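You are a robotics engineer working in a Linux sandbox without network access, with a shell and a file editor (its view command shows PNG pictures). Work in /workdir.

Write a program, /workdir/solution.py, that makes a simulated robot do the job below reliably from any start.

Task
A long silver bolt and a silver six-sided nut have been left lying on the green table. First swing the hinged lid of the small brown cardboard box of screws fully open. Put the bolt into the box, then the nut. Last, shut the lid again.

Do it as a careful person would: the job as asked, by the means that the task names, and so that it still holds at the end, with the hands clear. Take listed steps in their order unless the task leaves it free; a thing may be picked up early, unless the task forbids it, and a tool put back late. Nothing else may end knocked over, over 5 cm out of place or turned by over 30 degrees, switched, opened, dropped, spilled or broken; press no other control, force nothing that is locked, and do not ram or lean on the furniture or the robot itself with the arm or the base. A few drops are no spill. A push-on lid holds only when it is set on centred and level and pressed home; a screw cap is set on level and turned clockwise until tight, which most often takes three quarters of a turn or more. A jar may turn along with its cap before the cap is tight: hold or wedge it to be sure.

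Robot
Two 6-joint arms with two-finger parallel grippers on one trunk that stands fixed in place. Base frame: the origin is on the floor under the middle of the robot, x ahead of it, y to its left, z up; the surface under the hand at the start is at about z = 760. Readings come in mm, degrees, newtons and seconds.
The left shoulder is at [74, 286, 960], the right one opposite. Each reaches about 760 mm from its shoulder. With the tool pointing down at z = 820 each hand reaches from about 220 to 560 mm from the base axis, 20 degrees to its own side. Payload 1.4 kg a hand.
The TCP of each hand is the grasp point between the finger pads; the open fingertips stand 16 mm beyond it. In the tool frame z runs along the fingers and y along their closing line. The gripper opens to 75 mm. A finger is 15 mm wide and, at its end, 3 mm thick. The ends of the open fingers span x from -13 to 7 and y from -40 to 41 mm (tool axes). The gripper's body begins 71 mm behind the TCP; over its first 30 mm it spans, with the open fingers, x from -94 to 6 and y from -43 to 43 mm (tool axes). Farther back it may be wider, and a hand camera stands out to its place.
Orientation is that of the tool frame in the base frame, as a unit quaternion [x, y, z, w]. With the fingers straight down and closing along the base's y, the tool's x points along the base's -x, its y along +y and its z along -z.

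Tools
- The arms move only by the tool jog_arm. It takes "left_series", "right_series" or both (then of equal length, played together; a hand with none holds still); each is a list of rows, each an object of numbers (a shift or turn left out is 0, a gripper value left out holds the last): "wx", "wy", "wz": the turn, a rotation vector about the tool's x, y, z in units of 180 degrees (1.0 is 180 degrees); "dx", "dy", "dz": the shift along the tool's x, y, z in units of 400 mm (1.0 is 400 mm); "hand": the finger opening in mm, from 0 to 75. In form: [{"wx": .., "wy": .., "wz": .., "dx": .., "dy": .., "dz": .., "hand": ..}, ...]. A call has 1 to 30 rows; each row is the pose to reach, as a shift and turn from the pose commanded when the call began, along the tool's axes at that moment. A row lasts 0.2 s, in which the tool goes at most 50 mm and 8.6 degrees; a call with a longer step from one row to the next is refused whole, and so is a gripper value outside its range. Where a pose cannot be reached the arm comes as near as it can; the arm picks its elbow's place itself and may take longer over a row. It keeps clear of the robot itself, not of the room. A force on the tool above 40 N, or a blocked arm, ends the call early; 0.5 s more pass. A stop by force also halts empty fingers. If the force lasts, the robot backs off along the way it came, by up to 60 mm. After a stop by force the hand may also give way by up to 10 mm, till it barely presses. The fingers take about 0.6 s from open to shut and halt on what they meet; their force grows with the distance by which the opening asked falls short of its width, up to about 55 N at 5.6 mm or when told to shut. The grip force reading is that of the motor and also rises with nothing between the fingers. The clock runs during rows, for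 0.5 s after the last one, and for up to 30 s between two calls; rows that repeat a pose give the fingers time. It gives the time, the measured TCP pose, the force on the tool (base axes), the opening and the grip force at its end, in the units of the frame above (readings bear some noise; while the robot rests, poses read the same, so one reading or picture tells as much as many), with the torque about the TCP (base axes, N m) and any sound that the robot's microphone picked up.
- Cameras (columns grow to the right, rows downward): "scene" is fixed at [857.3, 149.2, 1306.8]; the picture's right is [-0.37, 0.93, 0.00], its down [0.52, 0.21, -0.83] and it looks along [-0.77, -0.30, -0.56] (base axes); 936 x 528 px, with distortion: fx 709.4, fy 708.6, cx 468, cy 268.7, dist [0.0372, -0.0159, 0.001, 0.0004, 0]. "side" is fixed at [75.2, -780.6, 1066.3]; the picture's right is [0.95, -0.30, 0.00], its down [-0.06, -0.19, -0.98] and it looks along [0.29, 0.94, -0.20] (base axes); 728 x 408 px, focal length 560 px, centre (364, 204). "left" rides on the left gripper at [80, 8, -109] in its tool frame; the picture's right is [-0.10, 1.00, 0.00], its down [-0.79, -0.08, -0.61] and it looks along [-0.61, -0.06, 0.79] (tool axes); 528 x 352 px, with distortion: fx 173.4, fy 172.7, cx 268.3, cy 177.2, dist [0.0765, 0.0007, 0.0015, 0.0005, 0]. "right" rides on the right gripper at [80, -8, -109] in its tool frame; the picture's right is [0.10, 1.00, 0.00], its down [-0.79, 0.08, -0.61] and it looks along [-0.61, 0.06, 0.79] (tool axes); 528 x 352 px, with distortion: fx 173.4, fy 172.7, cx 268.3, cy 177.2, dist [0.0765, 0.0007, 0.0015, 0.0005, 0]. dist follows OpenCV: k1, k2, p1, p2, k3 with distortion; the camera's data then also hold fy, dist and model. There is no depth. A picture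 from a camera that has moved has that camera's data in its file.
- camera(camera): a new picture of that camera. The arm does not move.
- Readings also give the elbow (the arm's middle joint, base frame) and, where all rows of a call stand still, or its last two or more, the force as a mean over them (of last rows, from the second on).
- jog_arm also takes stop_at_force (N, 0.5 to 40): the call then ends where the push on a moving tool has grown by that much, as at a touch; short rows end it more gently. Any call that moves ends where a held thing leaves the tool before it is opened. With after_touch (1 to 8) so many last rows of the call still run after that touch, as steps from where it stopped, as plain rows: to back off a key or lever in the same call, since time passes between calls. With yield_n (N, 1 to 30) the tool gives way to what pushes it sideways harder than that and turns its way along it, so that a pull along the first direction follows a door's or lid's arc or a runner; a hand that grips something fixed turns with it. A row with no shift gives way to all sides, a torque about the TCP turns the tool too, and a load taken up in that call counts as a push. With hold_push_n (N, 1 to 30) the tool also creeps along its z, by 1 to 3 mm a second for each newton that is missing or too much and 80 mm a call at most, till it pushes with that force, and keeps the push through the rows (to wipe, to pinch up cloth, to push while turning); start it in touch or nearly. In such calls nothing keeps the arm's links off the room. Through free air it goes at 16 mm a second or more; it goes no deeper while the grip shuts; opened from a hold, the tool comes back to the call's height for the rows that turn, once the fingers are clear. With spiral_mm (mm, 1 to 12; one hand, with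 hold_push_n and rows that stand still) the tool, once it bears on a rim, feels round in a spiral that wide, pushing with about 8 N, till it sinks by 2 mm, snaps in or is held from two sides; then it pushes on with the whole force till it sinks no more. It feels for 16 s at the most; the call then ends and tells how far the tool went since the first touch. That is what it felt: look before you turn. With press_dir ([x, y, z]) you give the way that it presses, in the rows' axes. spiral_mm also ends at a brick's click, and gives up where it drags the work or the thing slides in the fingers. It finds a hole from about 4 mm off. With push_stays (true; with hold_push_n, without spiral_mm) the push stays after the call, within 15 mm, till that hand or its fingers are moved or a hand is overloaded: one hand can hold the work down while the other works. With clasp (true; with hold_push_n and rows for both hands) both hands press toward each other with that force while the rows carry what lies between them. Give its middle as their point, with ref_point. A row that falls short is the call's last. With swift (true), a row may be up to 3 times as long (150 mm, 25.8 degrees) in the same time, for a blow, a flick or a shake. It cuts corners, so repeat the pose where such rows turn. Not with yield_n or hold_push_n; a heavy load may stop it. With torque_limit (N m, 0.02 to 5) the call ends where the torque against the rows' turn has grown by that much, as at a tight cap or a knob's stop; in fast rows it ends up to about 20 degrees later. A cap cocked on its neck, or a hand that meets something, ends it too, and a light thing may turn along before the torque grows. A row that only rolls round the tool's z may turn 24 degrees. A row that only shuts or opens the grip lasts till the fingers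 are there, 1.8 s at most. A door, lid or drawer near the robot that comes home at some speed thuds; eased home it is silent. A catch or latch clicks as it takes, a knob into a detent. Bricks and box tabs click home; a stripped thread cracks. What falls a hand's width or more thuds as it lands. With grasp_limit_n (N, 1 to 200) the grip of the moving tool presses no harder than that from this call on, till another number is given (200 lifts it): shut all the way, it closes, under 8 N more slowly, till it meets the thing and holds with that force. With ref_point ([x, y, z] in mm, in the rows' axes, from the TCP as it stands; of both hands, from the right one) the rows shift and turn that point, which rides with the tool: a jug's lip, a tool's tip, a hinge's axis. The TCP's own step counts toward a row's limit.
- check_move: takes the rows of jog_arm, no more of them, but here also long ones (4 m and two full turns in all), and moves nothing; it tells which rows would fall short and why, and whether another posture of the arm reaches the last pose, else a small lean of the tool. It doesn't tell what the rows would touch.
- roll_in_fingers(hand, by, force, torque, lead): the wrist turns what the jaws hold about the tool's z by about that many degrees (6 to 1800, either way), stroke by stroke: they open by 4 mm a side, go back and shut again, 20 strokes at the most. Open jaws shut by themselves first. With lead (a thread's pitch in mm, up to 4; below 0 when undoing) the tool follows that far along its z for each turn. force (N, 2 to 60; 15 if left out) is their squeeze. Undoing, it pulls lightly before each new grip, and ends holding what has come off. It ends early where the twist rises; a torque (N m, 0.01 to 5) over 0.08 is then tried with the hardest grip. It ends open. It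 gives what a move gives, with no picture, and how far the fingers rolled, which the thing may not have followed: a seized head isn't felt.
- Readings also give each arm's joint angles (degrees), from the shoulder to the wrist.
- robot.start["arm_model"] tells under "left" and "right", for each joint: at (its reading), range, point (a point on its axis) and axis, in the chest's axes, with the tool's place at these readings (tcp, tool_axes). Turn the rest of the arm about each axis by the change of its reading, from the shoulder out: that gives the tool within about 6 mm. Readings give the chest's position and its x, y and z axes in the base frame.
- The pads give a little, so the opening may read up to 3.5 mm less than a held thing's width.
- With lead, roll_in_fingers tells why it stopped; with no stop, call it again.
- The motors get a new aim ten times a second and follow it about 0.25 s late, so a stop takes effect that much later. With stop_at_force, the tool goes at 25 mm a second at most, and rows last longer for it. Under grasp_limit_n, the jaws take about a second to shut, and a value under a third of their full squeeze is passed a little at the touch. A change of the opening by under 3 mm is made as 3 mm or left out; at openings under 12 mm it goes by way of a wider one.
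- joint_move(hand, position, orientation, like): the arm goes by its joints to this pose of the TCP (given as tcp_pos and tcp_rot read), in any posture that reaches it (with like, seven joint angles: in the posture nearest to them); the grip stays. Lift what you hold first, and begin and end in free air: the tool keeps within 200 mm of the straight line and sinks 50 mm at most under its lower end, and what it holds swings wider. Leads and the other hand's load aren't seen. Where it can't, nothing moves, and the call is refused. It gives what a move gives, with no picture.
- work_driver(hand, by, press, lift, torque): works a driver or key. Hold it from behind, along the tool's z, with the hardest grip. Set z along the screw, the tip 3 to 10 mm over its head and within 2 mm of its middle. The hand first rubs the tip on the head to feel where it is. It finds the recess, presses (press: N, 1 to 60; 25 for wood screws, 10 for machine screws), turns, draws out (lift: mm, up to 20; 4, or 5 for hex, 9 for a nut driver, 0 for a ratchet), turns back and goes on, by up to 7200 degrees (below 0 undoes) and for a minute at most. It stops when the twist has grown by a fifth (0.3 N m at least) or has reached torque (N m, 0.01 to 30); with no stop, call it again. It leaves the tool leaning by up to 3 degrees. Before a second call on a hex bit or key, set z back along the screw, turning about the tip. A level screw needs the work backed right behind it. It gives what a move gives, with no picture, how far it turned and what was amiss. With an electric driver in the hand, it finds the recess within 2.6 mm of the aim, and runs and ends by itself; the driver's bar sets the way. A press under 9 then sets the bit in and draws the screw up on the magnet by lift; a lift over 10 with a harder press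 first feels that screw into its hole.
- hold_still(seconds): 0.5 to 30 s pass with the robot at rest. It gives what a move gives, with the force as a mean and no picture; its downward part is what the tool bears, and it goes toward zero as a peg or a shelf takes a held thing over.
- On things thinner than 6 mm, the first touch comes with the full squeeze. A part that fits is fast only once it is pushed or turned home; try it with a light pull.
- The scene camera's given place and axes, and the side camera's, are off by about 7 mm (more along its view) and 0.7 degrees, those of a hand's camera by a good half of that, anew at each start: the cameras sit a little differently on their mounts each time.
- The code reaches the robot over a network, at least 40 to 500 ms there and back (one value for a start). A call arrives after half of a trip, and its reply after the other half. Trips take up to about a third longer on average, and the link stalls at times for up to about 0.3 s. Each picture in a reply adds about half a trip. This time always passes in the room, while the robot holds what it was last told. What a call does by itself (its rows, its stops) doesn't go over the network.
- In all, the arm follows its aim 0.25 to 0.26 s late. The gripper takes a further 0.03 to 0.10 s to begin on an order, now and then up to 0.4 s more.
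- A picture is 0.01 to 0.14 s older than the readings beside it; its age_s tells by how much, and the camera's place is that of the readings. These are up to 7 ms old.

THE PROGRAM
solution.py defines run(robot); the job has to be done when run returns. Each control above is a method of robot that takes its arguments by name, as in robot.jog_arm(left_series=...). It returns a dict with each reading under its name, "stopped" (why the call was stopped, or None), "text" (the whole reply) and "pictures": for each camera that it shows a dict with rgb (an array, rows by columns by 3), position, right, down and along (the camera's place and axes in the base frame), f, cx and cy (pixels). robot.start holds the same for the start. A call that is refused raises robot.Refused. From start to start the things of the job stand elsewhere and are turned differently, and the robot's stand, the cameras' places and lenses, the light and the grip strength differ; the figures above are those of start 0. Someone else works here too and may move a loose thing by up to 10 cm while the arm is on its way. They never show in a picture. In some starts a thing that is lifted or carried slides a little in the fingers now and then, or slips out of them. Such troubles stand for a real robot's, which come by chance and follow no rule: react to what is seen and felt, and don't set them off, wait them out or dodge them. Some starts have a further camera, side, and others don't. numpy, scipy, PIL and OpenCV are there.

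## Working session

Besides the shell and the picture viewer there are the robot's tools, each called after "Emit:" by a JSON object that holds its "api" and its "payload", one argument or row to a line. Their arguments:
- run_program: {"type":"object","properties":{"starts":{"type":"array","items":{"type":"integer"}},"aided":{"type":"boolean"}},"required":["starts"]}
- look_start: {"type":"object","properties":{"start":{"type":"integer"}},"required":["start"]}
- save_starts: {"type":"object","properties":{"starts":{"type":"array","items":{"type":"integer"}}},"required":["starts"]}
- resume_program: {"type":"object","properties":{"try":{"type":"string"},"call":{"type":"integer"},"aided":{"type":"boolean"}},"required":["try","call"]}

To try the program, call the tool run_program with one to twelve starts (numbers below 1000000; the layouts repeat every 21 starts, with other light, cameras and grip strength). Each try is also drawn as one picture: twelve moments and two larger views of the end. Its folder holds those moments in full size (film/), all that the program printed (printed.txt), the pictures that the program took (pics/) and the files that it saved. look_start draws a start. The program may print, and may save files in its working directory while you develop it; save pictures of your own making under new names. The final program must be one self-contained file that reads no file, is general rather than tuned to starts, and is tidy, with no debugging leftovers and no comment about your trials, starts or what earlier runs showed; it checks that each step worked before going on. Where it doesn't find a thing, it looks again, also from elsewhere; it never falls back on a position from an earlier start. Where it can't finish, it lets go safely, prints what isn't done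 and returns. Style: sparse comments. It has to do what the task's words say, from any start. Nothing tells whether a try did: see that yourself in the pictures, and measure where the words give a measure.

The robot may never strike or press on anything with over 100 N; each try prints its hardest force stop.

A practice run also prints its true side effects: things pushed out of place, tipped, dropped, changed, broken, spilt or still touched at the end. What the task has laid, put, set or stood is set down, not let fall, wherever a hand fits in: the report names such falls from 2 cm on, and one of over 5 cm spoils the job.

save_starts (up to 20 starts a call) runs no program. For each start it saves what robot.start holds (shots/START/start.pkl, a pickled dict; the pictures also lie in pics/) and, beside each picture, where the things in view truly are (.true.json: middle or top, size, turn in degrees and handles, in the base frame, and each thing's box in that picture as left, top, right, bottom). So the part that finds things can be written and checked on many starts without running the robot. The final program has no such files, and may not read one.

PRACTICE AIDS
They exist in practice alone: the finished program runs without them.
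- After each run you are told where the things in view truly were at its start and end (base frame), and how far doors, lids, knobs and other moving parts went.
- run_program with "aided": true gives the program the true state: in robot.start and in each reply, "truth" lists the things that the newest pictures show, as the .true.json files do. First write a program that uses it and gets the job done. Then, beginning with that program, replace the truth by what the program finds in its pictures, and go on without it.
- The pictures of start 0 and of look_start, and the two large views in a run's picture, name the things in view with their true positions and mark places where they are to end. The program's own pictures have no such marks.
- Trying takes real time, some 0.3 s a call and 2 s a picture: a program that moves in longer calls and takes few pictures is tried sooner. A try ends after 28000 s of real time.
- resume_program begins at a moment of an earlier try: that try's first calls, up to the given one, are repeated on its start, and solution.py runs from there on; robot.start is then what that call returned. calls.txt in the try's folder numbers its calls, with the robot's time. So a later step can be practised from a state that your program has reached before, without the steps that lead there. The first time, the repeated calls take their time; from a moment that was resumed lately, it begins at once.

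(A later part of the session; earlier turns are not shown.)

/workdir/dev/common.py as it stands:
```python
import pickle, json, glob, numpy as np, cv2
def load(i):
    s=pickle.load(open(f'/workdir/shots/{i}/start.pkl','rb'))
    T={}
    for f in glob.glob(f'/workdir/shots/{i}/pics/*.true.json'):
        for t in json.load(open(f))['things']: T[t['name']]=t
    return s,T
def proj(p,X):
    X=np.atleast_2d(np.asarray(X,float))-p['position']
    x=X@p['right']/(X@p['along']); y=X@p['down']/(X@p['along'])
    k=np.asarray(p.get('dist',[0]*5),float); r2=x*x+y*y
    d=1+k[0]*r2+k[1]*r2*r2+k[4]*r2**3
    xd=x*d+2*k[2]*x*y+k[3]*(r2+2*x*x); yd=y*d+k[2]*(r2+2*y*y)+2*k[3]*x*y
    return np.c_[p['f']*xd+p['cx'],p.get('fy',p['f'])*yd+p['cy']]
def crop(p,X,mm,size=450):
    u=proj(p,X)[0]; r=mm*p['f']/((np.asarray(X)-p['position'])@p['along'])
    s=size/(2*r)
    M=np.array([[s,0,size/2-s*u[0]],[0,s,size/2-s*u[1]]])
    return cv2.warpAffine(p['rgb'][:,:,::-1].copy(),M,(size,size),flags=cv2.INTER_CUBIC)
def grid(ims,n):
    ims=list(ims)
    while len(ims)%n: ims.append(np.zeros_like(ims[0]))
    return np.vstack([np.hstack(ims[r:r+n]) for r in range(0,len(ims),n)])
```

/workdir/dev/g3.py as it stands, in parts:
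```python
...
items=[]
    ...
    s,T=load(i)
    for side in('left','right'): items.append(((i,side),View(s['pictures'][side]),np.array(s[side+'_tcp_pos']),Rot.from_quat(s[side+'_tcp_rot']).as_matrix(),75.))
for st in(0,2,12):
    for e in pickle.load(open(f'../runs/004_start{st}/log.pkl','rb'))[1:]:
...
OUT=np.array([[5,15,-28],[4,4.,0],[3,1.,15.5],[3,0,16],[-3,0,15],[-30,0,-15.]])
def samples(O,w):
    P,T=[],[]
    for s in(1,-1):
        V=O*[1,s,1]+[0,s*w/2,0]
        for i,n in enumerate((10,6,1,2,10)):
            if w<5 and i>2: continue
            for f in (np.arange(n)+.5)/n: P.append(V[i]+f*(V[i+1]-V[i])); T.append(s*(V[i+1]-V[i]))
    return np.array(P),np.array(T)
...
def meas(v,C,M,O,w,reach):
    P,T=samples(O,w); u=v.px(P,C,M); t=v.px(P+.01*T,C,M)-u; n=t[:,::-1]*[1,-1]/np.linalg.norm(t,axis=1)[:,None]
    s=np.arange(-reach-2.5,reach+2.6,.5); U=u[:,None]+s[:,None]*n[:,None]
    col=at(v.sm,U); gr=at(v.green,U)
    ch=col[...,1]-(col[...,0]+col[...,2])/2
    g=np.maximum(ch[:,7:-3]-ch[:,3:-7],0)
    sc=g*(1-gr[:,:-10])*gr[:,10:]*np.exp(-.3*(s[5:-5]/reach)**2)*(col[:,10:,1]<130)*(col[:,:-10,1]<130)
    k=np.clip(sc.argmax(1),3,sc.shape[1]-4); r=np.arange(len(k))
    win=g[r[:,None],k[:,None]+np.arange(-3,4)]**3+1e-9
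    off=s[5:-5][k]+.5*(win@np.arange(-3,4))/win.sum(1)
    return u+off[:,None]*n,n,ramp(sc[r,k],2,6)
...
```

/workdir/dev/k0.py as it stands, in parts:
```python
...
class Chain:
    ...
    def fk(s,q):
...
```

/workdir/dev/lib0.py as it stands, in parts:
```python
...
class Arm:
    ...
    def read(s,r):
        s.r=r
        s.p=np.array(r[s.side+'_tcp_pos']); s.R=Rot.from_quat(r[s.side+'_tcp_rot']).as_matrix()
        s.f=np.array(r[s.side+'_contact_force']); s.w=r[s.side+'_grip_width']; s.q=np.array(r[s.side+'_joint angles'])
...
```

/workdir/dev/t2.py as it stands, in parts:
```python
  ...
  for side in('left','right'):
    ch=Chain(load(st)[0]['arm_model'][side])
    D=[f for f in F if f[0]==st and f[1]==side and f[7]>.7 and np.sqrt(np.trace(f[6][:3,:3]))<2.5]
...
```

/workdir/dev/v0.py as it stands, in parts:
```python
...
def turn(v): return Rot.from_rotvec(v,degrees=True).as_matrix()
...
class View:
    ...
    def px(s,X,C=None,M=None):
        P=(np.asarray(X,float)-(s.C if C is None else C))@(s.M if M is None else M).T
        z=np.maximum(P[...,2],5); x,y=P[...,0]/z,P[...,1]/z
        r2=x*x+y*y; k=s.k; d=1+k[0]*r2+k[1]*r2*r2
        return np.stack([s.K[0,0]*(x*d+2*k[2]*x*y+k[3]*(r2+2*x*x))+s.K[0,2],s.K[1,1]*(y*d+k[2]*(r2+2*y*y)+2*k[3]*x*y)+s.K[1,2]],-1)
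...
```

View /workdir/dev/a0.png

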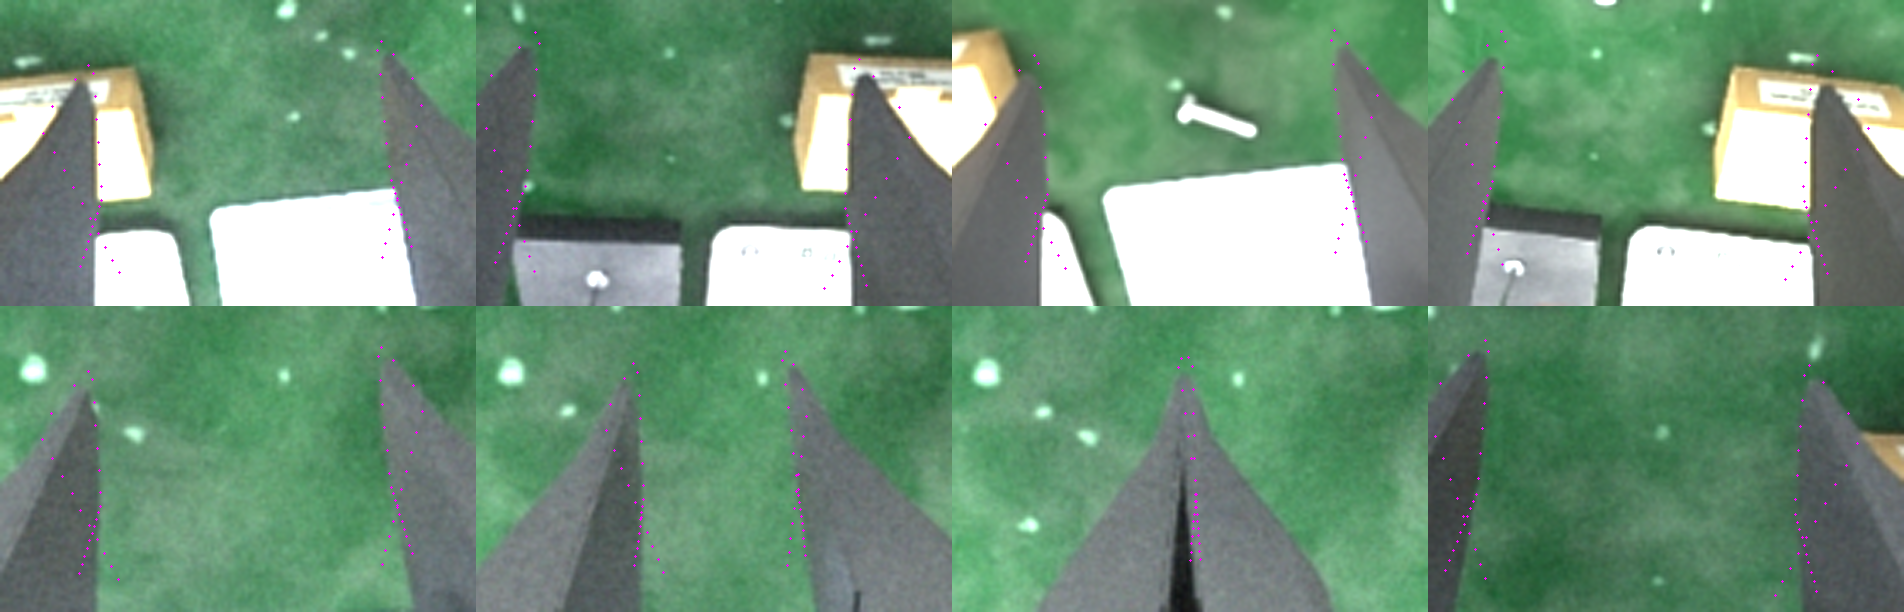

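```bash
cd /workdir/dev; sed -i 's/n=t\[:,::-1\]\*\[1,-1\]/n=t[:,::-1]*[-1,1]/' g3.py; time python3 g3.py | tail -6; python3 -c "
from common import *
from v0 import *
np.set_printoptions(precision=2,suppress=True,linewidth=200)
for st in (0,2,12):
  L=pickle.load(open(f'../runs/004_start{st}/log.pkl','rb'))
  for side in ('left','right'):
    A=np.array([e['R'].T@(e['pic']['position']-e['p']) for e in L[1:] if e['side']==side]); s=L[0]
    print(st,side,A.mean(0),A.std(0),Rot.from_quat(s[side+'_tcp_rot']).as_matrix().T@(s['pictures'][side]['position']-s[side+'_tcp_pos']))
"
```

```text
2 rms px 0.271707915182971 [ 1.7  1.   6.3 -0.   0.4  0.1] [4.7 2.  5.1 0.3 0.3 0.3] [ 11.6  14.3 -28.    8.5   6.9  -0.1  11.8   1.4  19.9   7.3   0.   23.9  -3.6  -0.   23.3 -34.3   0.4 -15. ]
2 rms px 0.26167876070528384 [ 1.5  1.   6.4 -0.   0.4  0.1] [4.3 2.  4.5 0.3 0.3 0.3] [ 11.6  14.3 -28.    8.3   7.1  -0.1  12.    1.3  19.6   7.3   0.   23.8  -3.6  -0.   23.1 -34.4   0.5 -15. ]
2 rms px 0.2583126487927194 [ 1.6  1.   6.3 -0.   0.4  0.1] [4.3 2.  4.4 0.3 0.3 0.3] [ 11.6  14.3 -28.    8.1   7.3  -0.1  12.1   1.2  19.3   7.3   0.   23.6  -3.6  -0.   22.8 -34.7   0.7 -15. ]
0 [ 6.   2.4  2.9 -0.   1.   0.7] [-2.4  4.  15.7  0.3  0.5  0.7]
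2 [ 2.9  4.9  4.9 -0.6  0.5 -0.1] [-2.4  2.2  1.8 -0.1  0.4  0.3]
12 [-3.2 -4.   8.2 -0.4  0.3 -0.2] [ 3.7  2.6 16.3  0.2  1.   1.1]
0 left [  79.15    7.3  -108.52] [0.43 0.61 0.31] [  79.96    6.56 -108.56]
0 right [  80.     -6.88 -110.1 ] [0.95 0.55 0.28] [  81.28   -6.92 -109.92]
2 left [  79.16    7.2  -108.67] [0.58 0.69 0.27] [  79.95    7.06 -108.32]
2 right [  81.22   -7.42 -108.85] [0.71 0.4  0.31] [  82.51   -7.29 -108.85]
12 left [  79.44    7.07 -108.62] [0.5  0.37 0.28] [  80.17    6.94 -108.28]
12 right [  79.63   -7.21 -110.09] [0.79 0.55 0.3 ] [  80.54   -6.44 -110.12]
real	0m16.644s
user	0m16.242s
sys	0m0.566s
```

View /workdir/dev/a0.png

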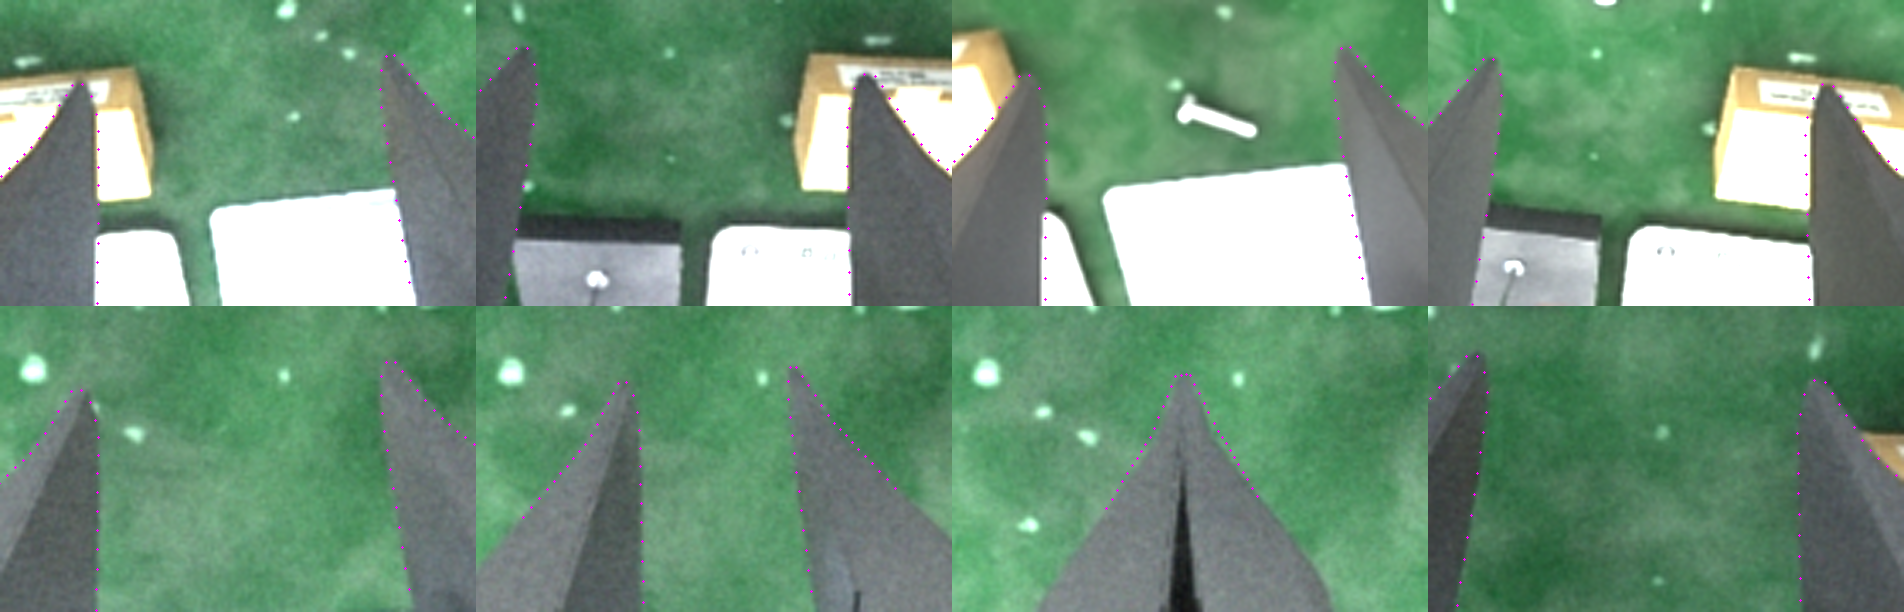

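```bash
cd /workdir/dev; cat > g4.py <<'E'
exec(open('g3.py').read().split("for side in('left','right'):\n    print")[0])
src=open('g3.py').read(); exec(src[src.index('def samples'):src.index('X={it')])
from k0 import *
for st in (0,2):
  L=pickle.load(open(f'../runs/004_start{st}/log.pkl','rb'))
  for side in ('left','right'):
    ch=Chain(L[0]['arm_model'][side]); A=[]
    for e in L[1:]:
        if e['side']==side: p,R,_,_=ch.fk(e['q'][ch.k]); A.append(R.T@(e['pic']['position']-p))
    print('fk',np.mean(A,0)*10,np.std(A,0)*10)
def cam(v,p,R,x):
    s=1 if (R.T@(v.C-p))[1]>0 else -1
    M=np.array([[-.0971*s,.9953,0],[-.787,-.0768*s,-.6122],[-.6093,-.0595*s,.7907]])
    return np.array([80,7.5*s,-109])+x[:3],M@turn(x[3:6]).T
OUT=np.array([[8,13,-34],[6,4.5,-6],[5,1.2,15],[4,0,16],[-4,0,16],[-36,0,-21.]])
sig=np.array([3,3,3,.4,.4,.4,.3])
def solve(items,OUT,shape,reaches):
    keys=list(dict.fromkeys(i[0] for i in items)); X=np.zeros((len(keys),7)); O0=OUT.copy()
    for reach in reaches:
        Ms=[meas(v,*cam(v,p,R,X[keys.index(k)]),OUT,w,reach) for k,v,p,R,w in items]
        def r1(j,x,O):
            k,v,p,R,w=items[j]; u,n,wt=Ms[j]
            r=(((v.px(samples(O,w)[0],*cam(v,p,R,x))-u)*n).sum(1)+x[6])/.3
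            return wt*r/(1+(r/(reach*1.5))**2)**.5
        for _ in range(3):
            H=np.zeros((X.size+18,)*2); g=np.zeros(len(H)); allr=[]
            for j,it in enumerate(items):
                i=keys.index(it[0]); x=X[i]; r=r1(j,x,OUT); allr.append(r[Ms[j][2]>.9])
                J=np.array([(r1(j,x+.01*e,OUT)-r)/.01 for e in np.eye(7)]+[(r1(j,x,OUT+.01*e.reshape(6,3))-r)/.01 if shape and reach<6 else 0*r for e in np.eye(18)]).T
                idx=np.r_[7*i+np.arange(7),X.size+np.arange(18)]
                H[np.ix_(idx,idx)]+=J.T@J; g[idx]+=J.T@r
            pr=np.r_[np.tile(1/sig**2,len(keys)),np.array([[.1,.1,.1],[.1,.1,.1],[1,1,1],[1,1e4,1e4],[1,1e4,1],[.1,1,.1]]).ravel()]
            g+=pr*np.r_[X.ravel(),(OUT-O0).ravel()]
            d=-np.linalg.solve(H+np.diag(pr),g); X=X+d[:-18].reshape(-1,7); OUT=OUT+d[-18:].reshape(6,3)
    print('rms',np.concatenate(allr).std()*.3,'mean',X.mean(0),'std',X.std(0))
    return X,OUT,keys
X,OUT,keys=solve(items[80:],OUT,True,(9,7,6,4,3,2,2)); print(OUT.tolist()); print(X)
X2,_,k2=solve(items[:80],OUT,False,(9,7,6,4,3,2,2)); print('left',X2[::2].mean(0),'right',X2[1::2].mean(0),np.median(X2,0)); print(X2[[k2.index(k) for k in keys]])
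X3,_,k3=solve(items[80::3],OUT,False,(9,7,6,4,3,2,2)); print(X3-X)
E
python3 g4.py
```

```text
fk [  792.2    73.2 -1085. ] [3.4 6.7 2.5]
fk [  799.9   -70.  -1101. ] [9.4 5.9 3.8]
fk [  791.7    72.3 -1086. ] [5.3 6.7 3.1]
fk [  812.2   -75.  -1088.5] [7.2 4.6 3.3]
rms 0.25373207989756547 mean [ 1.6  1.2  1.4 -0.3  0.3  0.2  0.1] std [3.3 3.1 5.4 0.3 0.2 0.4 0.1]
[[10.861592977331767, 15.586674163918602, -36.78313863755364], [10.795913427211968, 6.3879959129821495, -14.261528064837192], [10.25284807210943, 1.1610016564671812, 16.937052858655647], [4.888732604246317, 0.00024725515052480593, 16.000041713256493], [-4.157272561362521, 6.565747624543028e-05, 15.366006660099627], [-36.05995538956565, 1.1768339864731958, -21.473046217985342]]
[[ 6.3  0.7 -3.4 -0.1  0.5  0.3  0.1]
 [-1.4  3.9  7.7 -0.   0.3  0.5  0.1]
 [ 2.7  3.3 -1.7 -0.8  0.4 -0.4  0.2]
 [ 0.1  1.8 -5.3 -0.3  0.   0.2 -0. ]
 [-2.9 -5.3  1.6 -0.5  0.1 -0.2  0.1]
 [ 4.9  2.7  9.2  0.1  0.2  0.8 -0. ]]
rms 0.19191395899330463 mean [ 1.8  0.5  0.2 -0.   0.1  0.2  0.1] std [3.3 3.2 3.6 0.4 0.2 0.2 0.2]
left [ 1.8  0.5  0.2 -0.1  0.1  0.1  0.1] right [1.9 0.5 0.2 0.1 0.1 0.2 0. ] [ 2.3  0.7  0.2 -0.1  0.1  0.2  0.1]
[[  6.1   0.7  -3.5   0.3   0.   -0.1   0.4]
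 [ -0.4   3.1   6.6  -0.1   0.    0.1  -0.2]
 [  3.3   4.2  -1.9  -0.6   0.1  -0.    0.1]
 [  1.    1.8  -5.6  -0.2  -0.2   0.2   0.1]
 [  0.1 -22.1  -3.9   0.9  -0.1   0.6   0.2]
 [  6.3   1.6   4.8  -0.2   0.3   0.4  -0.1]]
rms 0.16911201904791154 mean [ 1.   1.1  0.  -0.2  0.1  0.1  0. ] std [3.  2.7 3.9 0.2 0.2 0.1 0.1]
[[ 0.3 -0.3  0.2 -0.1 -0.1 -0.1 -0. ]
 [ 0.5 -1.  -0.7 -0.2 -0.1 -0.4 -0.2]
 [ 0.5  1.2  0.5  0.2 -0.3  0.5  0.1]
 [-0.  -0.1  0.2 -0.   0.1 -0.1 -0. ]
 [ 0.5  1.2  0.4  0.3 -0.3  0.3 -0.1]
 [-5.7 -1.4 -8.6 -0.  -0.4 -0.7 -0. ]]
```

```bash
cd /workdir/dev; cat > g5.py <<'E'
from common import *
from v0 import *
ims=[]
c=[]
for i in range(40):
    s,T=load(i)
    for cam in('side','scene'):
        p=s['pictures'][cam]
        for side in('left','right'):
            P=np.array(s[side+'_tcp_pos']); d=P-p['position']; u=proj(p,P)[0]
            if abs(d[1])/np.linalg.norm(d)>.9 and 20<u[0]<p['rgb'].shape[1]-20 and 40<u[1]<p['rgb'].shape[0]-20: c.append((p['f']/np.linalg.norm(d),i,cam,side))
c.sort(reverse=True); print(c[:8])
for _,i,cam,side in c[:8]:
    s,T=load(i); P=np.array(s[side+'_tcp_pos'])+[20,37*np.sign(s['pictures'][cam]['position'][1]),20]
    im=np.clip(crop(s['pictures'][cam],P,70,420)*1.6,0,255).astype(np.uint8)
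    for k in range(0,420,30): cv2.line(im,(k,0),(k,6),(0,0,255)); cv2.line(im,(0,k),(6,k),(0,0,255))
    ims.append(im)
cv2.imwrite('a0.png',grid(ims,4))
E
python3 g5.py
```

```text
[(np.float64(1.033327971243153), 9, 'side', 'left'), (np.float64(1.015329987376507), 27, 'side', 'left'), (np.float64(0.9912412174070362), 39, 'side', 'right'), (np.float64(0.9790433940809928), 16, 'side', 'right'), (np.float64(0.9582358518739124), 36, 'side', 'left'), (np.float64(0.949537891258158), 35, 'side', 'right'), (np.float64(0.9482239580360905), 30, 'side', 'right'), (np.float64(0.9464233860674846), 14, 'side', 'right')]
```

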